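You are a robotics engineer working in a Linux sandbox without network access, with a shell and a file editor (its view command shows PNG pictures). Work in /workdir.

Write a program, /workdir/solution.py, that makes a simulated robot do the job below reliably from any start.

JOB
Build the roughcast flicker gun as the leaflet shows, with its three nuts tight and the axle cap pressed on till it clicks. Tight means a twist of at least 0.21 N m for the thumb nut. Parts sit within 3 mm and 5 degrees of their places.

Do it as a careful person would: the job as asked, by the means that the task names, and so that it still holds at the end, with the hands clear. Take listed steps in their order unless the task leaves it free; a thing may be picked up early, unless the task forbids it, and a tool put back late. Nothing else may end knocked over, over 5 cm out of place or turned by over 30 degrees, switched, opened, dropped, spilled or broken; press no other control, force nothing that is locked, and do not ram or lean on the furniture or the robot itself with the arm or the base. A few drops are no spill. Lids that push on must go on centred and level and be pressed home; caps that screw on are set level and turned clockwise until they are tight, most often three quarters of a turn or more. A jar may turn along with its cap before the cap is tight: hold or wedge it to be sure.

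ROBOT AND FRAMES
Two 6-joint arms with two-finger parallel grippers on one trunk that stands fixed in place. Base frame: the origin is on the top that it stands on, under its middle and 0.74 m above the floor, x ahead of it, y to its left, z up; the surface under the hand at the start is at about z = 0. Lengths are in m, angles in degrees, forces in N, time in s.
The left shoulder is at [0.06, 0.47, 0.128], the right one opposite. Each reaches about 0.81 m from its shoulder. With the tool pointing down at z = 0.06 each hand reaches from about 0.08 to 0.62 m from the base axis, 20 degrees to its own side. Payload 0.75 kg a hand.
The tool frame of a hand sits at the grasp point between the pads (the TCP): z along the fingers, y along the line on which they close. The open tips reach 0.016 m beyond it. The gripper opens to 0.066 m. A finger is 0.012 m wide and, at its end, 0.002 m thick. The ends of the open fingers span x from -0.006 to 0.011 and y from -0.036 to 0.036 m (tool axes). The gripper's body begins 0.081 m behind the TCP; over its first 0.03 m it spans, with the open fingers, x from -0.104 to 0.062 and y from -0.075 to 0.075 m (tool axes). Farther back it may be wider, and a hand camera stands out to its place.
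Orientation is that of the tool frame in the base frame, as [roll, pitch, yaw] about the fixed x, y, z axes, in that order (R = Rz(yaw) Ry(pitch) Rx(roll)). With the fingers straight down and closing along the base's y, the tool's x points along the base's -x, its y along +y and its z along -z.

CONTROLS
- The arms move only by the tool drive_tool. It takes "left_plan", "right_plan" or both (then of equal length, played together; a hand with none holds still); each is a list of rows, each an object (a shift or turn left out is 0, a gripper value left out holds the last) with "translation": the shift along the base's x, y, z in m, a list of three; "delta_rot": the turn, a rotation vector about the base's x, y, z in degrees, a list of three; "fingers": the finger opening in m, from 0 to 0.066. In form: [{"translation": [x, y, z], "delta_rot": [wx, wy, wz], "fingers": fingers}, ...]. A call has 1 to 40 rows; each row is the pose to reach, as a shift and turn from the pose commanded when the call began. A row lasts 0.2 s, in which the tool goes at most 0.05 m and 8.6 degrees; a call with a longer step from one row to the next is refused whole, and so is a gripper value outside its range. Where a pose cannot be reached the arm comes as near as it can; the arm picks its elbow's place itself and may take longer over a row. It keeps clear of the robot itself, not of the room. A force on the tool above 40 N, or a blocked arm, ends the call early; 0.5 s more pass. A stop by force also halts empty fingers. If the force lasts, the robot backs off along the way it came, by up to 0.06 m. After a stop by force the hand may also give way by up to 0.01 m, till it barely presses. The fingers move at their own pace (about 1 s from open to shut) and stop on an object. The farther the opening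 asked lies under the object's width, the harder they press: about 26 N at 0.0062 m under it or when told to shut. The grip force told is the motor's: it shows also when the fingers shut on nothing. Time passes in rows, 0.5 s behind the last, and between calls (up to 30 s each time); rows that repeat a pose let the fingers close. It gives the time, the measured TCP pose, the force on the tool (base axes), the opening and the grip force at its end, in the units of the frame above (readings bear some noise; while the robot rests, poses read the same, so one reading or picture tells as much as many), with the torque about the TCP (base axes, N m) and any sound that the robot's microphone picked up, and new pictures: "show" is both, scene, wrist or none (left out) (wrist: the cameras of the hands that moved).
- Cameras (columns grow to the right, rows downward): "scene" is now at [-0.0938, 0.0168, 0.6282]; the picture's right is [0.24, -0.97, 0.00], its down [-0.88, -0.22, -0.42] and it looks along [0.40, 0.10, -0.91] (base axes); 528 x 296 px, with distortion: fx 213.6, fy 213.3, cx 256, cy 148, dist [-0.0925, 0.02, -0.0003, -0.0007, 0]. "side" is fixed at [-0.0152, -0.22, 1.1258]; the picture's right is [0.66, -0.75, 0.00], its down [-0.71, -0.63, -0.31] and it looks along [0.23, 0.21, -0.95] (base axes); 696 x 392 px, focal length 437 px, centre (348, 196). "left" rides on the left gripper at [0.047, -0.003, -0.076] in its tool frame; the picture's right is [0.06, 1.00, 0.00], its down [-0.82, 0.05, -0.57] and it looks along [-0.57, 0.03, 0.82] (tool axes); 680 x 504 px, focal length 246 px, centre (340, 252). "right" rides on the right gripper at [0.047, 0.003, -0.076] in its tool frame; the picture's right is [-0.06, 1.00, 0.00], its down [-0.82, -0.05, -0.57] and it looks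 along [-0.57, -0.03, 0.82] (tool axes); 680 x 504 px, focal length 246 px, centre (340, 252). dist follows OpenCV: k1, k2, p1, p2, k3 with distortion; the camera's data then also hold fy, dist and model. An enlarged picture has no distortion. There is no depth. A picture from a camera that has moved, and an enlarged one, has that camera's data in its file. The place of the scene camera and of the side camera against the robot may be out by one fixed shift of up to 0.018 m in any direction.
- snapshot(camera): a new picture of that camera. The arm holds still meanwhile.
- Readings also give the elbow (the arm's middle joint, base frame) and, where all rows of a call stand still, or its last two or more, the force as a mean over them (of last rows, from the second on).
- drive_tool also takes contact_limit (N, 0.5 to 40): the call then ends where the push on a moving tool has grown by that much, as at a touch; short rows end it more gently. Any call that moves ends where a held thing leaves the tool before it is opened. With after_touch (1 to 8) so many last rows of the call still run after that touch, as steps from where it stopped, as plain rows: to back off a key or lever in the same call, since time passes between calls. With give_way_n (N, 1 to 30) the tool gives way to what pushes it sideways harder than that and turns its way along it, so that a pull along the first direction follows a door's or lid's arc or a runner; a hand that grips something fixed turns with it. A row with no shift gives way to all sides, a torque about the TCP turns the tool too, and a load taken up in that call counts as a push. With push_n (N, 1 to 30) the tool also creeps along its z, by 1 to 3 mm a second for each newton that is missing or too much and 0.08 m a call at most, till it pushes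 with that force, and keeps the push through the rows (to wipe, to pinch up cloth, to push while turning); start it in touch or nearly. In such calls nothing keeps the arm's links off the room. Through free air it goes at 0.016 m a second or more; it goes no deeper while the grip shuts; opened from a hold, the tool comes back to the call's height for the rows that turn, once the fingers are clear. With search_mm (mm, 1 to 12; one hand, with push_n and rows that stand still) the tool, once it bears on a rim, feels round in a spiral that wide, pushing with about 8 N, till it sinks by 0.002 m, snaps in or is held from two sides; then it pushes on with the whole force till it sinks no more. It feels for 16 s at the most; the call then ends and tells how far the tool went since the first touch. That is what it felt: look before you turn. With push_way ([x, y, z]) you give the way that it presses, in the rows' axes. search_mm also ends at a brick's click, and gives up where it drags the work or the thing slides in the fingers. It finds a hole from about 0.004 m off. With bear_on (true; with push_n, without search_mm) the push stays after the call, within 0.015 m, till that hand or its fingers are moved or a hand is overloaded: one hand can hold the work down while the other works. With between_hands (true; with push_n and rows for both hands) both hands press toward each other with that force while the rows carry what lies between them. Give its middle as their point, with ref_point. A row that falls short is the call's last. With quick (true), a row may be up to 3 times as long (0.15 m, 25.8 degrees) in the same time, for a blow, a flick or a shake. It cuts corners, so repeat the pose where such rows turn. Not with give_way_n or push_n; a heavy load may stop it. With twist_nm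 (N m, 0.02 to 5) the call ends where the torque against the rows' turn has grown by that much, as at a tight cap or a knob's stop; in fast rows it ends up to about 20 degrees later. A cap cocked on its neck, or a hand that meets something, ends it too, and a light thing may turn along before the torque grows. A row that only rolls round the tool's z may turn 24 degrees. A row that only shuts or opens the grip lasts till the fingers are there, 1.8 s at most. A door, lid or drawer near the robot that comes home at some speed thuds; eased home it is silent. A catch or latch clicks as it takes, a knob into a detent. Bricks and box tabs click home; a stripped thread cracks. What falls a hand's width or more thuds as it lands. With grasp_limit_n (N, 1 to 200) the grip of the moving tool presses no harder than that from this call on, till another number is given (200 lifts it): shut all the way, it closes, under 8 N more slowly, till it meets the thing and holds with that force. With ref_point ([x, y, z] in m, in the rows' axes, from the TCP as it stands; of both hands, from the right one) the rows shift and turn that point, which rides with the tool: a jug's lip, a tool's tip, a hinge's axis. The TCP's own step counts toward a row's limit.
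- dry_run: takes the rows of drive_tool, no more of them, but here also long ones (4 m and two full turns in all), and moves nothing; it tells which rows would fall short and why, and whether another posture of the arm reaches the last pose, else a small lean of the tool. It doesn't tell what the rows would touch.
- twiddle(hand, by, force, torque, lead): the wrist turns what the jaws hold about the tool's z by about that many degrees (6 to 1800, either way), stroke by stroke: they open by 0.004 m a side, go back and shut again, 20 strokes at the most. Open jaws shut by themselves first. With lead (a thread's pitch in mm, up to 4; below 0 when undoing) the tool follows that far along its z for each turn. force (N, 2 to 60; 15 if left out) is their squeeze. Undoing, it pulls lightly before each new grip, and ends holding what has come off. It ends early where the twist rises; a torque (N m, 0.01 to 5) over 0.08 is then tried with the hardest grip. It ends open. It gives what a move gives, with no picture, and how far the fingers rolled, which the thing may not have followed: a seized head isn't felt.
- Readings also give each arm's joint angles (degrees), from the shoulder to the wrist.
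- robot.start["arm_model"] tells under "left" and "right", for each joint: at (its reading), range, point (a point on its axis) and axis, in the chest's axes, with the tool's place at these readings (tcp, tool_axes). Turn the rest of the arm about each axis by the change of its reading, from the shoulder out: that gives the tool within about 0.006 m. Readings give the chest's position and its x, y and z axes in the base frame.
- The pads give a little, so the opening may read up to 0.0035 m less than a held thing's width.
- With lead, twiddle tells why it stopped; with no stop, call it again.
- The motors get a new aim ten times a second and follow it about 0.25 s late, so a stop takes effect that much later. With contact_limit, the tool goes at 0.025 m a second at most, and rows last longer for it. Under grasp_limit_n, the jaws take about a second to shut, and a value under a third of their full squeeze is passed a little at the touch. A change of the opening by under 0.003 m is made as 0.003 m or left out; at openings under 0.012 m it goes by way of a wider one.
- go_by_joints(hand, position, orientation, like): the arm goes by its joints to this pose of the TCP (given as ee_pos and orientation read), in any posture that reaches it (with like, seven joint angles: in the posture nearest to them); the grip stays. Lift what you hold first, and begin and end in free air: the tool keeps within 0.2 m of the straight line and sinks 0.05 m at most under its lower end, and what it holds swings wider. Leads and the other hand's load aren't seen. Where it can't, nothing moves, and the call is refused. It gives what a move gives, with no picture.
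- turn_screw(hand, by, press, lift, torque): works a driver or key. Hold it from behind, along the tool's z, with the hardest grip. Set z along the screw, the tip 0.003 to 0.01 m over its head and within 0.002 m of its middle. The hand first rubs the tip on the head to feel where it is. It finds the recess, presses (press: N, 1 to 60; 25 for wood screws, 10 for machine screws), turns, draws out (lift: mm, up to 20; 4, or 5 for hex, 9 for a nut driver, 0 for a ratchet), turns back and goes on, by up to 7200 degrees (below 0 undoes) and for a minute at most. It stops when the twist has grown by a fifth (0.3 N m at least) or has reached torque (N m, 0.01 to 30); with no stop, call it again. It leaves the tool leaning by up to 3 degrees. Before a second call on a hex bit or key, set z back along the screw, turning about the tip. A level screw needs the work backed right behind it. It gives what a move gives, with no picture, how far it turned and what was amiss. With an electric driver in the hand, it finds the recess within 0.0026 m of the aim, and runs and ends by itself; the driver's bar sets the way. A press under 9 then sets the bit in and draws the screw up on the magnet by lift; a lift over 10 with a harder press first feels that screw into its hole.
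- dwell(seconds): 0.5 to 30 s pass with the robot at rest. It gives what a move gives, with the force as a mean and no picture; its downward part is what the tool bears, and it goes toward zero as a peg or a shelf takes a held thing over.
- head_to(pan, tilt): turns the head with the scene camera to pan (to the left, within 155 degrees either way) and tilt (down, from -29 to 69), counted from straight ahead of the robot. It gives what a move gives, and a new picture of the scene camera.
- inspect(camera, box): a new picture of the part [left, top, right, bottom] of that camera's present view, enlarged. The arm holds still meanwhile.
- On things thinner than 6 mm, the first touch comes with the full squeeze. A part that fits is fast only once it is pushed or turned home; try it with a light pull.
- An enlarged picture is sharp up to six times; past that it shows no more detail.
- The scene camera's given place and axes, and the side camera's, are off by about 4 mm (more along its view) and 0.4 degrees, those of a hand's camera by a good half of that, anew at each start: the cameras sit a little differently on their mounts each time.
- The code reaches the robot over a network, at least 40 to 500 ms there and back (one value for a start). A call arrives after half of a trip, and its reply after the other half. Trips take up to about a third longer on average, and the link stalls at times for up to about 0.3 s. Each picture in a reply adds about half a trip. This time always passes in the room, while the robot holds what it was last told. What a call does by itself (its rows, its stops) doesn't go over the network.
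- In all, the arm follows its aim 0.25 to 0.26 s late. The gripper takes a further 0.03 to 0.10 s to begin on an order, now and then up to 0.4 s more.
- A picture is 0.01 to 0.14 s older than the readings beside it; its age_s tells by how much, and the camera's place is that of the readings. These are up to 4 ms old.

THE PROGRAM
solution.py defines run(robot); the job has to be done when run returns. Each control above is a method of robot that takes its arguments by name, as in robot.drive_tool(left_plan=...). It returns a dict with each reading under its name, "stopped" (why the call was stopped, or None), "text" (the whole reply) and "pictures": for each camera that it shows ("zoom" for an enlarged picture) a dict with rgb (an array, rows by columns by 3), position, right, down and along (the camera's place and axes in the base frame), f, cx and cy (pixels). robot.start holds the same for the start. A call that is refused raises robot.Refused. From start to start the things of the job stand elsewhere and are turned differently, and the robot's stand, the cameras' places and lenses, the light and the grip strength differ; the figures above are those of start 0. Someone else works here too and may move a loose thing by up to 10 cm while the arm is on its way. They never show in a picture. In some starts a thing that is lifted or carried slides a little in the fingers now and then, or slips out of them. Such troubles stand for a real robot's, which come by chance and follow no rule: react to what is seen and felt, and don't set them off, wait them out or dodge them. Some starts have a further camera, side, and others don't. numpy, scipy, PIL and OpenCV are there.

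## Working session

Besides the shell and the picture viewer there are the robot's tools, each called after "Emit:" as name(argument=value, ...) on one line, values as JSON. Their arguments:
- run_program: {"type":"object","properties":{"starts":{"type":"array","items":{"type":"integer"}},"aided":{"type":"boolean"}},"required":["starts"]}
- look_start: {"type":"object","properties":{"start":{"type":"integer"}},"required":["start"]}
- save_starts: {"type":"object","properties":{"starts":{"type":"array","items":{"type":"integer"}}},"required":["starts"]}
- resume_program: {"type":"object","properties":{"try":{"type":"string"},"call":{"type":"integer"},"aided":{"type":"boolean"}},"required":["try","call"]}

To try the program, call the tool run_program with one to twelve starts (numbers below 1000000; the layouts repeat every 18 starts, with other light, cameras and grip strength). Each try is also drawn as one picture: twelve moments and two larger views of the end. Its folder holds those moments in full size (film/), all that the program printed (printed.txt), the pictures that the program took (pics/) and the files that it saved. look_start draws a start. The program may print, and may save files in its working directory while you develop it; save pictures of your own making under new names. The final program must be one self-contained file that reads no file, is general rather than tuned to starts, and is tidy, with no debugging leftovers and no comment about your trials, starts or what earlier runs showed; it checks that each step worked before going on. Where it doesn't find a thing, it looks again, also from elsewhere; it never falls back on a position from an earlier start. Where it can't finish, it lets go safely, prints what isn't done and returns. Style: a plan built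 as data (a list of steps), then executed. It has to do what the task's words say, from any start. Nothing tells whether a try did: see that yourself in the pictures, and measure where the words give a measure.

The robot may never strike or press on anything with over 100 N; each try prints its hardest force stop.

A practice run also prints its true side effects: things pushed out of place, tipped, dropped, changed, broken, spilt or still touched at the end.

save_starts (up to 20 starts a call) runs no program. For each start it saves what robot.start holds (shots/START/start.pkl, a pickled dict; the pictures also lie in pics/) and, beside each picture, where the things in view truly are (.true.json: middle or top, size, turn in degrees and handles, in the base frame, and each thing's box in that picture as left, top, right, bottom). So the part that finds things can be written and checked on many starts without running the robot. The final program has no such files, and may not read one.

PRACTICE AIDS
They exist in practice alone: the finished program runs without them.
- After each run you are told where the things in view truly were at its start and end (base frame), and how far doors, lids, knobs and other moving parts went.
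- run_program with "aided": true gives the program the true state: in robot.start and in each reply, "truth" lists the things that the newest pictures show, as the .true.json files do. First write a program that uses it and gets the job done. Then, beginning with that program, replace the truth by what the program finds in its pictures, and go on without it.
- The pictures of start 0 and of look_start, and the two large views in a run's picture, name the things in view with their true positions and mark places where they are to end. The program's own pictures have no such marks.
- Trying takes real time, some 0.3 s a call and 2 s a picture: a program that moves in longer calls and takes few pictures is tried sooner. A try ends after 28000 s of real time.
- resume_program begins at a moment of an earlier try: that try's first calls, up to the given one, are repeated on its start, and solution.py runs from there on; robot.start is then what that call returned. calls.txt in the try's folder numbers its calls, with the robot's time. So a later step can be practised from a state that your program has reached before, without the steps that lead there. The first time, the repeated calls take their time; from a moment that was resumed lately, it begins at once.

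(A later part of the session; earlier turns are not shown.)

```bash
cd /workdir; cat runs/024_start5/trace.txt | cut -c1-135 | sed 's/ d \[.*\] sc/ sc/; s/ sp \[.*//; s/  */ /g'
```

```text
383 646s == first nut (left (0 0 3 315) (0 0 3 45) 0 0.00 0.00 0.00 0.00) 1.13
388 654s sight#1 nut <138.3 169.9 0.3 y-34.9 t0.1> sc 0.69 seen 1.02
390 658s at grip [ 0.2 0.24 0.1 -0.18 0.11 0.35]
391 659s shut 27.00 [ 0.59 0.31 0.3 -0.08 0.12 0.55]
394 661s sight#2 nut <139.5 169.2 50.2 y-34.7 t0.1> sc 0.71 seen 0.99
394 661s in hand 27.00 [ 0.02 0.4 -0.16 0.13 0.24 0.02]
397 668s sight#3 nut <424.3 110.6 161.3 y5.0 t0.4> sc 0.76 seen 0.99
397 668s in hand 27.00 [-0.04 0.07 0.05 0.22 0. -0.02]
398 668s sight#4 tip <423.4 129.3 0.4 y-85.1 t0.0> sc 0.76 seen 0.78
400 672s above [ 0.19 -0.31 4.9 -0.08 -0.2 -0.03]
401 673s peck [ 0.17 -0.04 -5.09 0.08 -0.07 -0.1 ] [-0.4 -0.3 1.8]
407 679s sight#5 nut <423.5 129.0 129.0 y4.9 t0.2> sc 0.79 seen 0.96
408 681s regrip [ 0.02 0.01 -0.14 -0.05 -0.02 0.14] [ -43.63 29.35 63.1 0.73 87.57 -164.86] [-0.61 0.11 19.17] 0.16
410 686s stroke 164.59 0.07 24.90 [ 2.1 -3.1 2.8] None
415 692s sight#6 nut <423.5 129.0 127.9 y41.0 t0.2> sc 0.80 seen 0.95
416 694s regrip [ 0.12 -0.43 0.7 -0.1 -0.62 0.23] [ -43.54 28.93 64.12 0.68 86.77 -164.77] [ 0.66 0.57 18.53] 0.36
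418 700s stroke 164.34 0.11 26.70 [-3.5 3.1 -0.3] None
423 705s sight#7 nut <423.2 129.8 126.7 y72.3 t0.2> sc 0.81 seen 0.94
424 708s regrip [ 0.05 -0.09 -0.07 -0.02 0.11 -0. ] [ -43.57 29.1 63.85 0.75 87.16 -165. ] [ 0.19 0.28 19.62] 0.06
426 713s stroke 164.67 0.05 26.70 [-0.5 -0.4 2.3] None
431 719s sight#8 nut <423.3 129.7 125.4 y102.2 t0.2> sc 0.81 seen 0.94
432 721s regrip [-0. -0.06 -0.08 0.27 0.01 0.13] [ -43.62 29.16 64.05 1.05 86.82 -164.87] [-0.07 1.01 19.45] 0.30
434 726s stroke 164.53 0.08 24.90 [ 3.5 -2.6 8.5] None
439 732s sight#9 nut <423.1 129.8 124.5 y132.8 t0.2> sc 0.80 seen 0.94
440 734s regrip [ 0.03 -0.33 0.36 0.02 -0.3 -0.04] [ -43.59 28.87 64.69 0.8 86.33 -165.04] [ 0.41 0.28 19.47] 0.27
442 739s stroke 164.66 0.04 26.70 [-1.6 0.7 1.6] None
447 745s sight#10 nut <423.3 129.6 123.4 y163.2 t0.1> sc 0.79 seen 0.94
448 747s regrip [ 0.19 0.06 -0.23 -0.12 0.14 0.02] [ -43.44 29.33 64.18 0.66 86.63 -164.98] [-0.14 1.2 19.2 ] 0.12
450 757s stroke 164.53 0.07 26.70 [ 2. -3.5 6.5] None
455 763s sight#11 nut <423.3 129.9 122.3 y-167.3 t0.1> sc 0.76 seen 0.90
456 765s regrip [ 0.21 -0.21 0.07 -0.08 -0.1 0.07] [ -43.38 29.04 64.73 0.7 86.14 -164.93] [ 0.18 1.57 19.98] 0.26
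458 773s stroke 90.27 -0.28 24.90 [-1.3 1.9 -0.5] stopped in row 31 (left hand): the torque grew by the amount asked; the commanded po
464 778s sight#12 nut <422.8 130.2 121.3 y-61.3 t0.0> sc 0.76 seen 0.91
465 780s regrip [ 0.05 -0.12 0.03 0.17 -0.02 -0.14] [-43.57 29.02 65.05 0.94 85.98 -35.14] [ 0.63 -0.82 19.39] 0.20
467 782s tighten -31.55 0.40 26.10 [-2.2 1. 0.7]
471 785s sight#13 nut <422.9 130.2 121.6 y-65.4 t0.1> sc 0.76 seen 0.90
471 785s STATE s12 471
471 785s == second nut (left (0 0 3 345) (0 0 3 45) 20 0.00 1.40 0.00 0.00) 0.40
475 795s sight#14 nut <195.4 51.5 0.1 y-60.7 t0.0> sc 0.82 seen 0.99
477 798s at grip [0.57 0.39 0.45 0.04 0.1 0.25]
478 800s shut 24.90 [1. 0.14 1.14 0.24 0.11 0.25]
481 802s sight#15 nut <196.0 50.5 51.5 y-52.3 t0.3> sc 0.80 seen 0.91
481 802s in hand 24.90 [0.47 0.03 0.02 0.47 0.11 7.99]
484 809s sight#16 nut <430.0 25.9 160.3 y-24.8 t0.2> sc 0.79 seen 0.91
484 809s in hand 24.90 [ 0.05 -0.02 -0.09 0.02 -0. 0.06]
485 809s sight#17 tip <428.7 26.2 -0.0 y-85.1 t0.0> sc 0.67 seen 0.74
487 813s above [-0.14 -0.4 2.89 0.17 -0.02 -0.12]
488 814s peck [-0.44 0.23 -7.92 0.26 0.15 -0.09] [-0.6 0.5 3.1]
494 820s sight#18 nut <428.5 26.0 129.3 y-25.5 t0.1> sc 0.79 seen 0.95
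495 823s regrip [ 0.08 0.25 0.31 0.15 -0.02 0.19] [ -50.72 49.76 27.34 0.93 98.61 -164.81] [ 0.51 1.27 15.58] 4.46
497 828s stroke 164.97 0.10 24.90 [ 5.2 -6.6 5.8] None
502 834s sight#19 nut <428.5 25.9 128.1 y21.2 t0.2> sc 0.81 seen 0.94
503 836s regrip [ 0.04 -0.47 1.03 0.2 -0.65 -0.08] [ -50.76 48.87 28.66 0.98 97.56 -165.08] [-0.21 1.28 19.03] 5.09
505 841s stroke 164.70 0.11 24.90 [-1.3 0.1 3.8] None
510 847s sight#20 nut <428.7 25.6 126.7 y66.0 t0.2> sc 0.80 seen 0.93
511 849s regrip [-0.03 -0.46 1.32 0.32 -0.87 0.06] [ -50.83 48.88 29.18 1.1 97.1 -164.94] [-0.17 0.99 17.53] 5.03
513 855s stroke 164.60 0.05 24.90 [ 5.1 -8. 4.9] None
518 862s sight#21 nut <428.5 25.7 126.0 y110.9 t0.2> sc 0.81 seen 0.95
519 864s regrip [-0.07 -0.64 1.53 0.32 -0.9 0. ] [ -50.88 48.48 29.95 1.1 96.72 -165. ] [ 0.17 0.46 18.23] 5.03
521 868s stroke 164.44 0.09 24.90 [ 3.4 -3.2 7.7] None
526 875s sight#22 nut <428.6 25.8 124.6 y155.9 t0.2> sc 0.82 seen 0.95
527 877s regrip [ 0.3 -0.53 1.28 -0.17 -0.87 0.52] [ -50.5 48.44 30.26 0.61 96.35 -164.48] [ 0.04 2.44 18.36] 5.12
529 882s stroke 164.60 0.08 24.90 [-2.3 1.5 1. ] None
534 889s sight#23 nut <428.5 25.7 123.6 y171.1 t0.2> sc 0.79 seen 0.93
535 891s regrip [ 0.14 0.21 0.36 -0.03 -0.29 0.08] [ -50.67 49.05 29.79 0.75 96.61 -164.92] [-0.26 1.41 15.76] 4.72
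537 898s stroke 165.03 0.10 24.90 [-4.7 6.1 -0.5] None
542 905s sight#24 nut <428.7 25.8 122.4 y-174.1 t0.2> sc 0.73 seen 0.93
543 907s regrip [ 0.1 -0.02 0.05 -0.02 -0.17 -0.06] [ -50.7 48.7 29.95 0.76 96.39 -165.06] [-1.05 1.16 19.63] 5.13
545 917s stroke 91.27 -0.20 25.20 [-1.4 0.5 -0.6] stopped in row 31 (left hand): the torque grew by the amount asked; the commanded po
551 922s sight#25 nut <428.4 26.2 121.9 y-84.1 t0.1> sc 0.73 seen 0.89
552 924s regrip [-0.15 0.01 0.42 0.03 -0.34 -0.14] [-50.94 50.68 26.7 0.81 98.9 -35.14] [-0.4 1.46 17.16] 3.90
554 926s tighten -31.16 0.20 26.10 [-4.5 5. -0.8]
555 927s tighten -27.59 0.43 26.10 [-2.1 -0.1 1.6]
Traceback (most recent call last):
 File "solution.py", line 1364, in run
 try: go(r)
 ~~^^^
 File "solution.py", line 1380, in go
 for k in range(12,15): do(job,k)
 ~~^^^^^^^
 File "solution.py", line 1376, in do
 job.take(th,hold); job.put(step,hold)
 ~~~~~~~^^^^^^^^^^^
 File "solution.py", line 1211, in put
 arm.move(shift(z=max(AXLE_TOP + 25 - back[2, 3], 30)) @ back, 15, rest=1)
 ~~~~~~~~^^^^^^^^^^^^^^^^^^^^^^^^^^^^^^^^^^^^^^^^^^^^^^^^^^^^^^^^^^^^^^^^^
 File "solution.py", line 702, in move
 return self.play(self.line(T, step=max(pace, 5)), pace, **options)
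 ~~~~~~~~~^^^^^^^^^^^^^^^^^^^^^^^^^^^^^^^^^^^^^^^^^^^^^^^^^^
 File "solution.py", line 670, in play
 raise Trouble('the %s arm cannot reach a pose' % self.side)
<run_path>.Trouble: the left arm cannot reach a pose
556 928s STATE crash 556
```

```bash
cd /workdir && ls && wc -l src/*.py dev/*.py && cat src/a_geometry.py src/b_parts.py
```

```text
dev
pics
runs
shots
solution.py
src
start0
  188 src/a_geometry.py
   57 src/b_parts.py
  235 src/c_vision.py
  233 src/d_arm.py
  113 src/e_rig.py
   82 src/g_space.py
   44 src/h_grips.py
  345 src/i_job.py
   80 dev/base0.py
    7 dev/build.py
   94 dev/dims.py
   15 dev/dry.py
   55 dev/logger.py
   50 dev/look.py
   17 dev/meas.py
   15 dev/mont.py
   47 dev/ortho.py
   31 dev/reg5.py
    8 dev/show.py
    8 dev/steps.py
   11 dev/truth.py
 1735 total
"""Builds the roughcast flicker gun. Lengths are in mm and angles in degrees; poses are 4x4 matrices."""
import functools
import itertools
from collections import namedtuple

import cv2
import numpy as np
from numpy.linalg import inv, norm
from scipy.optimize import least_squares
from scipy.spatial import ConvexHull, cKDTree
from scipy.spatial.transform import Rotation

cv2.setNumThreads(1)


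class Trouble(Exception):
    """A step did not come out as it should."""


# ---------------------------------------------------------------- geometry

def shift(x=0.0, y=0.0, z=0.0):
    T = np.eye(4)
    T[:3, 3] = x, y, z
    return T


def turn(axis, angle):
    i, j = {'x': (1, 2), 'y': (2, 0), 'z': (0, 1)}[axis]
    T = np.eye(4)
    T[i, i] = T[j, j] = np.cos(np.radians(angle))
    T[j, i] = np.sin(np.radians(angle))
    T[i, j] = -T[j, i]
    return T


def twist(v):
    """The pose for a shift v[:3] and a rotation vector v[3:]."""
    T = shift(*v[:3])
    T[:3, :3] = cv2.Rodrigues(np.radians(np.array(v[3:], float)))[0]
    return T


def untwist(T):
    return np.r_[T[:3, 3], Rotation.from_matrix(T[:3, :3]).as_rotvec(degrees=True)]


def apply(T, points):
    return np.asarray(points, float) @ T[:3, :3].T + T[:3, 3]


def upright(x, y, z=0.0, yaw=0.0):
    return shift(x, y, z) @ turn('z', yaw)


def yaw_of(T):
    return np.degrees(np.arctan2(T[1, 0] - T[0, 1], T[0, 0] + T[1, 1]))


def tilt_of(T):
    return np.degrees(np.arccos(np.clip(T[2, 2], -1, 1)))


def wrap(angle, period=360):
    return (angle + period / 2) % period - period / 2


def unit(v):
    return v / np.maximum(norm(v, axis=-1, keepdims=True), 1e-9)


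def polar(radius, angle):
    a = np.radians(angle)
    return np.stack([radius * np.cos(a), radius * np.sin(a)], -1)


def level(points, z):
    points = np.asarray(points, float)
    return np.c_[points, np.full(len(points), z)]


def circle(radius, z, at=(0, 0), n=32):
    return level(polar(radius, np.arange(n) * 360 / n) + at, z)


def square(width, z):
    ring = circle(1, 0)[:, :2]
    return level(ring / abs(ring).max(1, keepdims=True) * width / 2, z)


def lathe(profile, at=(0, 0), n=32):
    return [circle(r, z, at, n) for r, z in profile]


def tube(outer, inner, z0, z1, at=(0, 0), n=32):
    return lathe([(inner, z0), (outer, z0), (outer, z1), (inner, z1)], at, n)


def slab(outline, z0, z1):
    middle = np.tile(np.mean(outline, 0), (len(outline), 1))
    return [level(middle, z0), level(outline, z0), level(outline, z1), level(middle, z1)]


def box(x0, x1, y0, y1, z0, z1):
    return slab([(x0, y0), (x1, y0), (x1, y1), (x0, y1)], z0, z1)


def strip(path, thickness, z0, z1):
    """An upright wall along a path."""
    path = np.asarray(path, float)
    side = unit(np.gradient(path, axis=0))[:, ::-1] * (thickness / 2, -thickness / 2)
    middle, outline = np.r_[path, path[::-1]], np.r_[path + side, (path - side)[::-1]]
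    return [level(middle, z0), level(outline, z0), level(outline, z1), level(middle, z1)]


class Shape:
    """A body made of lofts (closed rows of rings). Only the first `drawn` lofts give edges to look for."""

    def __init__(self, lofts, drawn=None, gap=3.0):
        quads, ends, sides = [], [], []
        for k, rings in enumerate(lofts):
            a = np.array(rings, float)
            b, d = np.roll(a, -1, 1), np.roll(a, -1, 0)
            q = np.stack([a, b, np.roll(b, -1, 0), d], 2)
            n = unit(np.cross(q[:, :, 2] - q[:, :, 0], q[:, :, 3] - q[:, :, 1]))
            quads.append(q.reshape(-1, 4, 3))
            if drawn is None or k < drawn:
                for axis, other in ((0, b), (1, d)):
                    ends.append(np.stack([a, other], 2).reshape(-1, 2, 3))
                    sides.append(np.stack([n, np.roll(n, 1, axis)], 2).reshape(-1, 2, 3))
        quads, ends, sides = map(np.concatenate, (quads, ends, sides))
        area = np.cross(quads[:, 2] - quads[:, 0], quads[:, 3] - quads[:, 1])
        real = norm(area, axis=1) > 1e-6
        self.quads, self.normals = quads[real], unit(area[real])
        bend = (sides[:, 0] * sides[:, 1]).sum(1)
        real = (norm(ends[:, 1] - ends[:, 0], axis=1) > 1e-3) & (norm(sides, axis=2).min(1) > 0.5) & (bend < 0.99999)
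        self.ends, self.sides, self.sharp = ends[real], sides[real], bend[real] < 0.8
        corners = self.quads.reshape(-1, 3)
        self.low, self.high = corners.min(0), corners.max(0)
        self.middle = (self.low + self.high) / 2
        self.radius = norm(corners - self.middle, axis=1).max()
        self.hull = corners[ConvexHull(corners).vertices]
        self.gap, self._skin = gap, None

    @property
    def skin(self):
        """Points spread over the surface."""
        if self._skin is None:
            points, gap = [], self.gap
            for a, b, c, d in self.quads:
                u = np.linspace(0, 1, 2 + int(max(norm(b - a), norm(c - d)) / gap * 1.5))[:, None, None]
                v = np.linspace(0, 1, 2 + int(max(norm(d - a), norm(c - b)) / gap * 1.5))[None, :, None]
                points.append(((a + (b - a) * u) * (1 - v) + (d + (c - d) * u) * v).reshape(-1, 3))
            points = np.concatenate(points)
            self._skin = points[np.unique(np.round(points / gap), axis=0, return_index=True)[1]]
        return self._skin

    def hides(self, eye, points, slack=0.6):
        """Which points lie behind the body, seen from the eye (both in the body's frame)."""
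        rays = points - eye
        reach = norm(rays, axis=1)
        rays = rays / reach[:, None]
        along = rays @ (self.middle - eye)
        near = (norm(self.middle - eye) ** 2 - along ** 2 < self.radius ** 2) & (along - self.radius < reach)
        hidden = np.zeros(len(points), bool)
        if near.any():
            q = self.quads - eye
            depth = (q[:, 0] * self.normals).sum(1)
            front = depth < 0
            q, d = q[front], rays[near].astype(np.float32)
            hit = (d * (reach[near, None] - slack).astype(np.float32)) @ (self.normals[front] / depth[front, None]).T.astype(np.float32) > 1
            for k in range(4):
                hit &= d @ unit(np.cross(q[:, k], q[:, (k + 1) % 4])).T.astype(np.float32) <= 0
            hidden[near] = hit.any(1)
        return hidden

    def contour(self, eye, spacing):
        """Points and directions along the edges and outlines that face the eye (in the body's frame)."""
        facing = ((eye - self.ends[:, :1]) * self.sides).sum(2) > 0
        ends = self.ends[(facing.any(1) & self.sharp) | (facing[:, 0] != facing[:, 1])]
        span = ends[:, 1] - ends[:, 0]
        seen = norm(np.cross(span, unit(ends.mean(1) - eye)), axis=1) + 1e-9
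        total = np.cumsum(seen)
        s = np.arange(spacing / 2, total[-1], spacing)
        k = np.searchsorted(total, s)
        points = ends[k, 1] - span[k] * ((total[k] - s) / seen[k])[:, None]
        keep = ~self.hides(eye, points)
        return points[keep], unit(span[k][keep])
# ---------------------------------------------------------------- the kit and the hand

ROD_A, ROD_B, ROD_C, PIN_D = (-85.2, 75.0), (19.0, 71.1), (80.1, -73.6), (59.0, 12.1)
BASE_TOP, PIN_TOP, ROD_TOP, SHAFT_TOP, AXLE_TOP = 4.0, 115.2, 137.2, 160.0, 169.0
PITCH = 1.25
OUTLINE = np.concatenate([polar(r, np.arange(a, b + 1, 15)) + at for at, r, a, b in (
    (ROD_A, 19.9, 90, 195), ((0, 0), 76, 210, 255), (ROD_C, 13.8, 270, 360),
    ((81.8, 30), 12.1, 0, 60), (ROD_B, 13.8, 60, 90))])
HOOD_WALL = np.r_[polar(66.1, np.linspace(75, 270, 27)), [(40, -66.1), (80, -66.1)]]


def rod(at, radius, top, tip, taper):
    return lathe([(0, BASE_TOP), (radius, BASE_TOP), (radius, top - taper), (tip, top), (0, top)], at, 16)


def keyed_hub(radius, height):
    return [square(14.8, 0), circle(radius, 0), circle(radius, height), square(14.8, height)]


def taper(*sections):
    """A loft through rectangles (x0, x1, y0, y1, z), z rising."""
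    rings = [level([(x0, y0), (x1, y0), (x1, y1), (x0, y1)], z) for x0, x1, y0, y1, z in sections]
    return [np.tile(rings[0].mean(0), (4, 1))] + rings + [np.tile(rings[-1].mean(0), (4, 1))]


RODS = [rod((0, 0), 4, AXLE_TOP, 2.55, 2.2), rod(PIN_D, 3, PIN_TOP, 1.58, 4.6)] + [
    rod(at, 4, ROD_TOP, 3.05, 1.8) for at in (ROD_A, ROD_B, ROD_C)]
SHAPES = {
    'frame': Shape([slab(OUTLINE, 0, BASE_TOP)] + RODS),
    'shaft': Shape([[circle(4.6, 0), circle(13, 0), circle(13, 3), square(13.6, 3), square(13.6, 155.8),
                     circle(4.6, 155.8)]]),
    'wheel': Shape([keyed_hub(16, 18), tube(51, 16, 0, 8, n=24)], drawn=1),
    'spacer': Shape([tube(15, 10.3, 0, 12, n=24)]),
    'handle': Shape([lathe([(4.55, 0), (12, 0), (14.7, 28), (15.6, 56.3), (14.7, 84.6), (12, 112.6), (4.55, 112.6)],
                           n=24)]),
    'bar': Shape([tube(6.8, 3.4, 0, 111, n=24)]),
    'hood': Shape([strip(HOOD_WALL, 1.8, 0, 113)] + [tube(7.5, 4.7, 0, 113, at, 16) for at in (ROD_B, ROD_C)]),
    'plate': Shape([slab(OUTLINE, 0, 4), tube(18, 10.7, 4, 26, n=24)] + [
        lathe([(4.8, 0), (5.3, 0), (5.3, 4.01), (4.8, 4.02)], at, 16) for at in (ROD_A, ROD_B, ROD_C)]),
    'nut': Shape([tube(14, 4.45, 4, 14, n=12), tube(8, 4.45, 0, 4, n=12)], drawn=1),
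    'tip': Shape([lathe([(0, 121), (4, 121), (4, ROD_TOP - 1.8), (3.05, ROD_TOP), (0, ROD_TOP)], n=16)]),
    'crank': Shape([keyed_hub(14.8, 14), box(13, 73, -7.5, 7.5, 0, 6),
                    lathe([(0, 6), (6, 6), (6, 12), (10.8, 17), (10.8, 47), (8.5, 50), (0, 50)], (66, 0), 20)]),
    'cap': Shape([lathe([(0, 0), (10, 0), (10, 13), (6, 15), (0, 16)], n=24)]),
    'rack': Shape([box(-30, 30, -100, 100, 0, 14)] + [lathe([(0, 14), (3, 14), (3, 44), (0, 44)], (0, y), 8)
                                                       for y in (-65, 0, 65)], drawn=1),
    'leaflet': Shape([taper((0, 8, -212, 212, 0), (149, 157, -212, 212, 257))], gap=8),
    'post': Shape([lathe([(0, 0), (52, 0), (52, 62), (34, 70), (34, 110), (24, 120), (24, 600), (0, 600)], n=16)], gap=8),
}

FINGER = (-28, 33, 7, 28, -55), (-22.5, 19.5, 5.9, 23, -40), (-1.6, 8.1, 0, 2, 16)
FINGER_FOOT = -24, 24, -4, 30, -81, -55
FINGERS = (Shape([taper(*FINGER), box(*FINGER_FOOT)], drawn=1),
           Shape([taper(*[(x0, x1, -y1, -y0, z) for x0, x1, y0, y1, z in FINGER]),
                  box(*FINGER_FOOT[:2], -FINGER_FOOT[3], -FINGER_FOOT[2], *FINGER_FOOT[4:])], drawn=1))
PALM = Shape([box(-27, 27, -78, 78, -112, -79), box(24, 65, -15, 15, -98, -68), box(-35, 35, -39, 39, -215, -112),
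              taper((-78, -24, -33, 33, -143), (-115, -24, -33, 33, -110), (-107, -82, -33, 33, -80))], gap=7)
```

```bash
cd /workdir && cat src/c_vision.py src/d_arm.py
```

```text
# ---------------------------------------------------------------- vision

Fit = namedtuple('Fit', 'pose score seen spread')


def sample(image, uv, mode=cv2.INTER_LINEAR):
    flat = uv.reshape(-1, uv.shape[-2], 2).astype(np.float32)
    return cv2.remap(image, flat, None, mode).reshape(uv.shape[:-1] + image.shape[2:])


def meet(pose, rays, z=0.0):
    rays = rays @ pose[:3, :3].T
    return pose[:3, 3] + rays * ((z - pose[2, 3]) / np.minimum(rays[:, 2:], -1e-3))


class View:
    """A pinhole picture and the pose of its camera (x right, y down, z along)."""

    def __init__(self, rgb, pose, f, cx, cy):
        self.rgb, self.pose, self.f, self.cx, self.cy = rgb, pose, f, cx, cy
        self.size = np.array(rgb.shape[1::-1])
        self.cache = {}

    def moved(self, T):
        view = View(self.rgb, T @ self.pose, self.f, self.cx, self.cy)
        view.cache = self.cache
        return view

    def project(self, points):
        c = (points - self.pose[:3, 3]) @ self.pose[:3, :3]
        return c[..., :2] / np.maximum(c[..., 2:], 1e-3) * self.f + (self.cx - 0.5, self.cy - 0.5)

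    def rays(self, uv):
        """Directions through pixels, in the camera's frame."""
        return np.c_[(uv - (self.cx - 0.5, self.cy - 0.5)) / self.f, np.ones(len(uv))]

    def ground(self, uv, z=0.0):
        """Where the rays through pixels meet a level plane."""
        return meet(self.pose, self.rays(uv), z)

    def shows(self, points, border=3):
        uv = self.project(points)
        return ((uv > border) & (uv < self.size - 1 - border)).all(-1)

    def grain(self, point):
        """Millimetres a pixel at a point."""
        return max(apply(inv(self.pose), point)[2], 30) / self.f

    def gradients(self, step=1):
        """Doubled-angle colour gradients and the energy to set them against, at 1/step of the size."""
        if ('gradients', step) not in self.cache:
            image = self.rgb.astype(np.float32)
            if step > 1:
                image = cv2.resize(image, None, fx=1 / step, fy=1 / step, interpolation=cv2.INTER_AREA)
            image = cv2.GaussianBlur(image, (0, 0), 0.8)
            gx, gy = cv2.Scharr(image, -1, 1, 0, scale=1 / 32), cv2.Scharr(image, -1, 0, 1, scale=1 / 32)
            add = np.ones((1, 3), np.float32)
            xx, yy, xy = (cv2.transform(a, add) for a in (gx * gx, gy * gy, gx * gy))
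            energy, light = xx + yy, cv2.transform(image, add / 3)
            noise = np.median(energy[::4, ::4][light[::4, ::4] > 0])
            floor = 2 * noise + (0.03 * light) ** 2 + 0.5
            self.cache['gradients', step] = cv2.merge([xx - yy, 2 * xy, floor, energy])
        return self.cache['gradients', step]

    def directions(self, step):
        """Edge directions regardless of contrast, spread over about `step` pixels."""
        if ('directions', step) not in self.cache:
            base = max(step // 2, 1)
            g = self.gradients(base)
            field = g[..., :2] / (g[..., 2] + cv2.GaussianBlur(g[..., 3], (0, 0), 1.5))[..., None]
            self.cache['directions', step] = cv2.GaussianBlur(field, (0, 0), 0.6 * step / base), base
        return self.cache['directions', step]

    def contour(self, shape, T, covers, gap):
        """The edge points of a shape that this view shows, about `gap` pixels apart, in the shape's frame."""
        eye = self.pose[:3, 3]
        points, ways = shape.contour(apply(inv(T), eye), gap * self.grain(apply(T, shape.middle)))
        world = apply(T, points)
        keep = self.shows(world)
        for other, place in covers:
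            back = inv(place)
            keep[keep] = ~other.hides(apply(back, eye), apply(back, world[keep]))
        return points[keep], ways[keep]

    def normals(self, T, points, ways):
        uv = self.project(apply(T, points))
        return uv, unit(self.project(apply(T, points + 0.05 * ways)) - uv)[:, ::-1] * (1, -1)

    def peaks(self, uv, normals, span):
        """Offsets and weights of the edges that cross each point's normal."""
        offsets = np.arange(-span - 1, span + 2)
        g = sample(self.gradients(), uv[:, None] + offsets[:, None] * normals[:, None], cv2.INTER_CUBIC)
        along = np.sqrt(np.maximum((g[..., :2] * doubled(normals)[:, None]).sum(2), 0))
        a, b, c = along[:, :-2], along[:, 1:-1], along[:, 2:]
        peak = (b > a) & (b >= c)
        place = offsets[1:-1] + np.where(peak, 0.5 * (a - c) / np.minimum(a - 2 * b + c, -1e-6), 0)
        against = abs(g[:, 1:-1, 3]) + abs(g[:, 1:-1, 2]) + 0.05 * along.max(1, keepdims=True) ** 2 + 1e-6
        return place, peak * np.minimum(b * b / against, 1) ** 2


def doubled(normals):
    return np.c_[normals[:, 0] ** 2 - normals[:, 1] ** 2, 2 * normals[:, 0] * normals[:, 1]]


def fit(shape, guess, sigma, views, covers=(), pivot=None, count=260):
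    """Fits a shape's pose to the edges in the views.

    sigma is the doubt in the guess: shifts along and turns about the shape's axes, at the pivot.
    The score is the share of the expected edges that were found, and `seen` the share in sight.
    """
    sigma = np.asarray(sigma, float)
    at = shift(*(shape.middle if pivot is None else pivot))
    start, back = guess @ at, inv(at)

    def pose(x):
        return start @ twist(x * sigma) @ back

    def edges(x, count):
        found, share, T = [], 0, pose(x)
        for view in views:
            grain = view.grain(apply(T, shape.middle))
            whole = len(shape.contour(apply(inv(T), view.pose[:3, 3]), shape.radius / 8)[0]) * shape.radius / 8 / grain
            gap = max(min(whole, 4000) / count, 1.5)
            points, ways = view.contour(shape, T, covers, gap)
            if len(points) >= 8:
                found.append((view, points, ways))
                share = max(share, len(points) * gap / whole)
        return found, share

    def linear(x, found):
        for view, points, ways in found:
            uv, normals = view.normals(pose(x), points, ways)
            slopes = np.stack([view.project(apply(pose(x + d), points)) - uv for d in np.eye(6) * 0.01], 2) / 0.01
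            yield view, uv, normals, slopes, (slopes * normals[:, :, None]).sum(1)

    def search(x, reach):
        """The best cells of a grid over the region x + reach * [-1, 1]^6, and the region of one cell."""
        rows = list(linear(x, found))
        across = np.concatenate([r[4] for r in rows]) @ reach
        _, size, axes = np.linalg.svd(across / np.sqrt(len(across)), full_matrices=False)
        step = 1
        while np.prod(2 * np.round(size / step) + 1) > 2500:
            step *= 2
        counts = np.round(size / step)
        cell = reach @ axes.T / np.maximum(size / step, 1)
        grid = np.stack(np.meshgrid(*[np.arange(-n, n + 1) for n in counts]), -1).reshape(-1, 6) @ cell.T
        score = 0
        for view, uv, normals, slopes, _ in rows:
            field, base = view.directions(min(step, 16))
            moved = (uv + 0.5 + (grid @ slopes.reshape(-1, 6).T).reshape(len(grid), -1, 2)) / base - 0.5
            score = score + sample(field, moved).reshape(len(grid), -1) @ doubled(normals).ravel()
        score = score / len(across) - 0.002 / np.sqrt(step) * ((x + grid) ** 2).sum(1)
        return x + grid[score.argmax()], 1.5 * cell, step

    def refine(x, spans):
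        for span in spans:
            rows = list(linear(x, found))
            place, weight = map(np.concatenate, zip(*[r[0].peaks(r[1], r[2], span) for r in rows]))
            across, index, d = np.concatenate([r[4] for r in rows]), np.arange(len(place)), np.zeros(6)
            trust = min(1, 60 / len(place))
            for width in np.geomspace(span / 2, max(span / 5, 0.7), 5):
                miss = place - (across @ d)[:, None]
                w = weight * np.exp(-0.5 * (miss / width) ** 2)
                k = w.argmax(1)
                w, miss = w[index, k], miss[index, k]
                info = across.T * (w * trust / width ** 2) @ across + np.eye(6)
                d += np.linalg.solve(info, across.T @ (w * trust / width ** 2 * miss) - x - d)
            x = x + d
        miss = place - (across @ d)[:, None]
        return x, (np.sqrt(weight) * np.exp(-0.5 * (miss / 1.2) ** 2)).max(1).mean(), info

    x, reach = np.zeros(6), 2.5 * np.eye(6)
    for _ in range(6):
        found, share = edges(x, count // 2)
        if not found:
            return Fit(guess, 0.0, 0.0, sigma)
        x, reach, step = search(x, reach)
        if step <= 2:
            break
    found, share = edges(x, count)
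    if not found:
        return Fit(guess, 0.0, 0.0, sigma)
    x, score, info = refine(x, (7, 4, 3))
    return Fit(pose(x), score, share, np.sqrt(np.diag(inv(info))) * sigma)


def wood_grain(rgb, valid):
    """The fine texture of a picture, and where it has the colour that most of it has."""
    light = np.log(rgb.astype(np.float32).mean(2) + 8)
    soft = np.log(cv2.GaussianBlur(rgb.astype(np.float32), (0, 0), 1.5) + 4)
    hue = soft[..., ::2] - soft[..., 1:2]
    valid = valid & (light > np.log(30))
    wood = valid & (norm(hue - np.median(hue[valid], 0), axis=2) < 0.2) if valid.any() else valid
    return cv2.GaussianBlur(light, (0, 0), 0.9) - cv2.GaussianBlur(light, (0, 0), 3), wood.astype(np.float32)


def match_table(view, overview, half=18):
    """Pairs of rays, of a hand's view and of the overview, that meet on the table top."""
    if 'grain' not in overview.cache:
        overview.cache['grain'] = wood_grain(overview.rgb, overview.rgb.any(2))
    texture, bare = overview.cache['grain']
    centre = overview.project(view.ground(np.array([[view.cx, 0.75 * view.cy]]))[0])
    low, high = np.maximum(centre - 260, 0).astype(int), np.minimum(centre + 260, overview.size).astype(int)
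    if (high - low).min() < 100:
        return None
    pixels = np.stack(np.meshgrid(*map(np.arange, low, high)), -1)
    ground = overview.ground(pixels.reshape(-1, 2)).reshape(pixels.shape[:2] + (3,))
    steep = unit(view.pose[:3, 3] - ground)[..., 2] > 0.6
    for reach, stride, slack in ((55, 20, 5), (9, 20, 1.5), (3, 14, 0.8)):
        uv = view.project(ground)
        mine, wood = wood_grain(sample(view.rgb, uv, cv2.INTER_CUBIC), view.shows(ground) & steep)
        wood, pairs = cv2.blur(wood, (2 * half + 5,) * 2), []
        for i, j in itertools.product(*[range(half, n - half, stride) for n in mine.shape]):
            corner = np.maximum(pixels[i, j] - half - reach, 0)
            window = texture[corner[1]:pixels[i, j, 1] + half + reach + 1, corner[0]:pixels[i, j, 0] + half + reach + 1]
            if wood[i, j] < 0.95:
                continue
            likeness = cv2.matchTemplate(window, mine[i - half:i + half + 1, j - half:j + half + 1], cv2.TM_CCOEFF_NORMED)
            _, best, _, (u, v) = cv2.minMaxLoc(likeness)
            found = corner + half + (u, v)
            if best > 0.4 and 0 < u < likeness.shape[1] - 1 and 0 < v < likeness.shape[0] - 1 and bare[found[1], found[0]]:
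                a, b = np.array([likeness[v, u - 1], likeness[v - 1, u]]), np.array([likeness[v, u + 1], likeness[v + 1, u]])
                pairs.append((uv[i, j], ground[i, j, :2], found + 0.5 * (a - b) / np.minimum(a - 2 * best + b, -1e-6)))
        if len(pairs) < 12:
            return None
        own, here, there = map(np.array, zip(*pairs))
        target = overview.ground(there)[:, :2]
        good = cv2.findHomography(here, target, cv2.RANSAC, slack)[1].ravel() > 0
        if good.sum() < 12:
            return None
        rays, pose = view.rays(own[good]), view.pose
        x = least_squares(lambda x: np.r_[(meet(pose @ twist(x), rays)[:, :2] - target[good]).ravel(), x / 10],
                          np.zeros(6), loss='soft_l1').x
        view = view.moved(pose @ twist(x) @ inv(pose))
    return rays, overview.rays(there[good])
# ---------------------------------------------------------------- the arms

UPPER_ARM, FOREARM, HAND, ELBOW_SET = 305.9, 300.0, 199.7, 11.22
SHOULDER = {'left': np.array([60, 470, 128.0]), 'right': np.array([60, -470, 128.0])}
MOUNT = {'left': twist((47, -2.9, -75.75, -28.08, -26.46, 83.64)),
         'right': twist((47, 2.9, -75.6, -26.88, -28.54, 90.23))}
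JOINT_LOW, JOINT_HIGH = np.array([-175, -104, 2, -175, 5, -175]), np.array([175, 70, 178, 175, 126, 175])
FRICTION = np.array([(0.27, 0.22, 0.1, 0.13, 0.15, 0.38), (-0.27, -0.15, -0.5, -0.13, -0.05, -0.33)])
SAG = np.array([(0, 1.45, 1.0, 0, 0.35, 0), (0, 0.48, 0.75, 0, 0.1, 0)])
OPEN = 66.0


def links(side, q):
    """The elbow, the wrist and the tool's pose for the joint angles of an ideal arm."""
    base = shift(*SHOULDER[side]) @ turn('z', q[0])
    elbow = base @ turn('y', q[1] + ELBOW_SET) @ shift(z=UPPER_ARM)
    wrist = elbow @ turn('y', q[2] - ELBOW_SET) @ shift(z=FOREARM)
    return elbow[:3, 3], wrist[:3, 3], wrist @ turn('z', q[3]) @ turn('y', q[4]) @ turn('z', q[5]) @ shift(z=HAND)


def chain(side, q):
    return links(side, q)[2]


def joints(side, T):
    """The joint angles of an ideal arm for tool poses; NaN where they are out of reach."""
    x, y, z = np.moveaxis(T[..., :3, 3] - HAND * T[..., :3, 2] - SHOULDER[side], -1, 0)
    reach, waist, lean = np.sqrt(x * x + y * y + z * z), np.arctan2(y, x), np.arctan2(np.hypot(x, y), z)
    with np.errstate(invalid='ignore'):
        upper = lean - np.arccos((UPPER_ARM ** 2 + reach ** 2 - FOREARM ** 2) / (2 * UPPER_ARM * reach))
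        fore = lean + np.arccos((FOREARM ** 2 + reach ** 2 - UPPER_ARM ** 2) / (2 * FOREARM * reach))
    cw, sw, cf, sf = np.cos(waist), np.sin(waist), np.cos(fore), np.sin(fore)
    back = np.stack([cw * cf, sw * cf, -sf, -sw, cw, 0 * cw, cw * sf, sw * sf, cf], -1).reshape(x.shape + (3, 3))
    M = back @ T[..., :3, :3]
    q = np.stack([waist, upper, fore - upper, np.arctan2(M[..., 1, 2], M[..., 0, 2]),
                  np.arccos(np.clip(M[..., 2, 2], -1, 1)), np.arctan2(M[..., 2, 1], -M[..., 2, 0])], -1)
    return np.degrees(q) + (0, -ELBOW_SET, ELBOW_SET, 0, 0, 0)


def burden(q):
    """The arm's own weight on each joint, roughly from 0 to 1."""
    upper, fore = np.radians(q[..., 1] + ELBOW_SET), np.radians(q[..., 1] + q[..., 2])
    roll, pitch = np.radians(q[..., 3]), np.radians(q[..., 4])
    hand = np.sin(fore) * np.cos(pitch) + np.cos(fore) * np.sin(pitch) * np.cos(roll)
    none = 0 * hand
    return np.stack([none, np.sin(upper) + 0.55 * np.sin(fore) + 0.1 * hand, np.sin(fore) + 0.2 * hand, none, hand, none], -1)


def span(*postures):
    """Roughly how far the hand goes through these postures."""
    return norm(np.diff(postures, axis=0) * (9.5, 9.5, 7.5, 3.5, 4, 2), axis=1).sum()


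def sweep(side, a, b, shares):
    """Postures between two others: the first three joints go evenly, and the tool keeps its lean as it swings."""
    tools = [chain(side, a + (b - a) * s) for s in np.linspace(0, 1, 7)]
    swing = wrap(np.diff([np.degrees(np.arctan2(T[1, 1], T[0, 1])) for T in tools])).sum()
    rest = untwist(inv(turn('z', swing) @ tools[0]) @ tools[-1])[3:]
    poses = []
    for s in shares:
        T = turn('z', swing * s) @ tools[0] @ twist(np.r_[0, 0, 0, rest * s])
        T[:3, 3] = links(side, a + (b - a) * s)[1] + HAND * T[:3, 2]
        poses.append(T)
    return joints(side, np.array(poses))


def pointing(heading, tilt=0.0):
    """A tool that points down, leant by tilt toward heading. With tilt above 0 its camera is underneath."""
    return turn('z', heading) @ turn('y', 180 - tilt)


def camera_pose(picture):
    T = shift(*np.array(picture['position']) * 1000)
    T[:3, :3] = Rotation.from_matrix(np.c_[picture['right'], picture['down'], picture['along']]).as_matrix()
    return T


class Flaws:
    """How an arm differs from its readings: joint offsets, sag, the camera's seat and the arm's stand."""
    DOUBT = np.array([3.0] * 6 + [0.4, 0.6, 0.2] + [2.0] * 3 + [0.25] * 3 + [4, 4, 1.5, 0.4, 0.4])
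    USUAL = np.array([0.0] * 6 + [0.1, -0.5, 0] + [0] * 11)

    def __init__(self, side, values=USUAL):
        self.side, self.values = side, np.array(values)
        self.mount = twist(values[9:15]) @ MOUNT[side]
        self.stand = shift(*SHOULDER[side]) @ twist([*values[15:], 0]) @ shift(*-SHOULDER[side])

    def bend(self, q):
        return self.values[:6] + burden(q) * (0, *self.values[6:8], 0, self.values[8], 0)

    def tool(self, q):
        return self.stand @ chain(self.side, q + self.bend(q))

    def camera(self, q):
        return self.tool(q) @ self.mount

    def solve(self, T):
        q = joints(self.side, inv(self.stand) @ T)
        return q - self.bend(q - self.bend(q))


class Arm:
    """One arm: true poses from its readings, and moves that allow for the friction in its joints."""

    def __init__(self, rig, side):
        self.rig, self.side, self.flaws = rig, side, Flaws(side)
        self.offset, self.offsets = np.zeros(3), 0
        self.friction, self.rising, self.lost = FRICTION.copy(), np.zeros(6, int), True
        self.read(rig.robot.start)
        self.aim, self.goal = chain(side, self.q), self.q

    def read(self, reply):
        T = shift(*np.array(reply[self.side + '_ee_pos']) * 1000)
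        T[:3, :3] = Rotation.from_euler('xyz', reply[self.side + '_orientation'], degrees=True).as_matrix()
        picture = (reply.get('pictures') or {}).get(self.side)
        if picture:
            self.offsets += 1
            self.offset += (T[:3, 3] - self.told(picture)[:3, 3] - self.offset) / self.offsets
        self.q = joints(self.side, shift(*-self.offset) @ T)
        self.width = reply[self.side + '_width'] * 1000
        self.force = np.array(reply[self.side + '_contact_force'])
        self.torque = -T[:3, 2] @ reply[self.side + '_ft_torque']

    def told(self, picture):
        return camera_pose(picture) @ inv(MOUNT[self.side])

    @property
    def tool(self):
        return self.flaws.tool(self.q)

    def jaws(self, tool=None, width=None):
        tool, width = self.tool if tool is None else tool, self.width if width is None else width
        return [(finger, tool @ shift(y=s * width / 2)) for finger, s in zip(FINGERS, (1, -1))]

    def look(self, points=None):
        """A picture from the hand, enlarged on the points if there are any."""
        if points is None:
            picture = self.rig.call('snapshot', camera=self.side)['pictures'][self.side]
        else:
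            lens = self.rig.robot.start['pictures'][self.side]
            picture = self.rig.enlarge(self.side, as_view(lens, self.flaws.camera(self.q)), points)
        self.q = joints(self.side, self.told(picture))
        return as_view(picture, self.flaws.camera(self.q))

    def lag(self, q):
        """How far each joint ends from its command when it comes falling, and when it comes rising."""
        return self.friction + SAG * burden(q)

    def regain(self):
        """After a stop the commanded pose is not known: this sets it anew. The hand has to be in free air."""
        if self.lost:
            command = self.q - self.lag(self.q).mean(0)
            self.aim, self.goal, self.lost = chain(self.side, command), self.q, False
            self.rig.call('go_by_joints', hand=self.side, position=(self.aim[:3, 3] / 1000).tolist(),
                          orientation=Rotation.from_matrix(self.aim[:3, :3]).as_euler('xyz', degrees=True).tolist(),
                          like=np.insert(command, 2, 0).tolist())

    def halted(self):
        self.aim, self.goal, self.lost = chain(self.side, self.q - self.lag(self.q).mean(0)), self.q, True

    def send(self, aims, fingers=None, **options):
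        """Plays commanded poses, one a row."""
        while aims:
            rows = []
            for aim in aims[:40]:
                spin = Rotation.from_matrix(aim[:3, :3] @ self.aim[:3, :3].T).as_rotvec(degrees=True)
                if norm(spin) > 150:
                    break
                rows.append({'translation': ((aim - self.aim)[:3, 3] / 1000).tolist(), 'delta_rot': spin.tolist()})
            if fingers is not None:
                rows[0]['fingers'] = float(np.clip(fingers, 0, OPEN)) / 1000
            reply = self.rig.call('drive_tool', **{self.side + '_plan': rows}, **options)
            self.aim, aims = aims[len(rows) - 1], aims[len(rows):]
            if reply['stopped']:
                self.halted()
                break
        return reply

    def play(self, path, pace=40.0, free=True, rest=0, **options):
        """Follows joint angles at `pace` mm a row. In free air the end teaches what the joints lag."""
        aims, command, moved = [], joints(self.side, self.aim), np.zeros(6)
        for q in path:
            if np.isnan(q).any():
                raise Trouble('the %s arm cannot reach a pose' % self.side)
            rising = np.where(abs(q - self.goal) > 0.04, q > self.goal, self.rising)
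            self.rising, moved = rising, moved * (rising == self.rising) + abs(q - self.goal)
            target = q - self.lag(q)[rising, range(6)]
            bare = untwist(inv(chain(self.side, self.goal)) @ chain(self.side, q))
            count = int(np.ceil(max(norm(bare[:3]) / pace, norm(bare[3:]) / 7.5, abs(q - self.goal).max() / 12, 1e-3)))
            while True:
                steps = [chain(self.side, command + (target - command) * (k + 1) / count) for k in range(count)]
                gaps = np.array([untwist(inv(a) @ b) for a, b in zip([chain(self.side, command)] + steps, steps)])
                if norm(gaps[:, :3], axis=1).max() < 48 and norm(gaps[:, 3:], axis=1).max() < 8.4:
                    break
                count += 1
            aims, command, self.goal = aims + steps, target, q
        reply = self.send(aims + aims[-1:] * rest, **options)
        if free and reply['stopped']:
            raise Trouble('the %s arm was stopped: %s' % (self.side, reply['stopped']))
        if free and not self.lost:
            self.friction[self.rising, range(6)] += 0.4 * (moved > 0.6) * np.clip(self.q - self.goal, -1, 1)
        return reply

    def line(self, T, start=None, step=15.0):
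        """Joint angles along a straight way to a true pose."""
        start = self.flaws.tool(self.goal) if start is None else start
        way, spin = (T - start)[:3, 3], untwist(T @ inv(start))[3:]
        count = int(np.ceil(max(norm(way) / step, norm(spin) / 7, 1e-3)))
        poses = []
        for k in np.arange(1, count + 1) / count:
            poses.append(twist(np.r_[0, 0, 0, spin * k]) @ start)
            poses[-1][:3, 3] = start[:3, 3] + way * k
        return self.flaws.solve(np.array(poses))

    def move(self, T, pace=25.0, **options):
        return self.play(self.line(T, step=max(pace, 5)), pace, **options)

    def roll(self, angle, pace=23.5, **options):
        """Turns the wrist alone; above 0 is clockwise for a tool that points down."""
        count = int(np.ceil(abs(angle) / pace))
        rows = [{'delta_rot': (self.aim[:3, 2] * angle * (k + 1) / count).tolist()} for k in range(count)]
        reply = self.rig.call('drive_tool', **{self.side + '_plan': rows}, **options)
        self.aim, self.goal = self.aim @ turn('z', angle), self.goal + (0, 0, 0, 0, 0, angle)
        if reply['stopped']:
            self.halted()
        return reply

    def grip(self, width, **options):
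        return self.send([self.aim], fingers=width, **options)


def as_view(picture, pose):
    return View(np.ascontiguousarray(picture['rgb']), pose, picture['f'], picture['cx'], picture['cy'])
```

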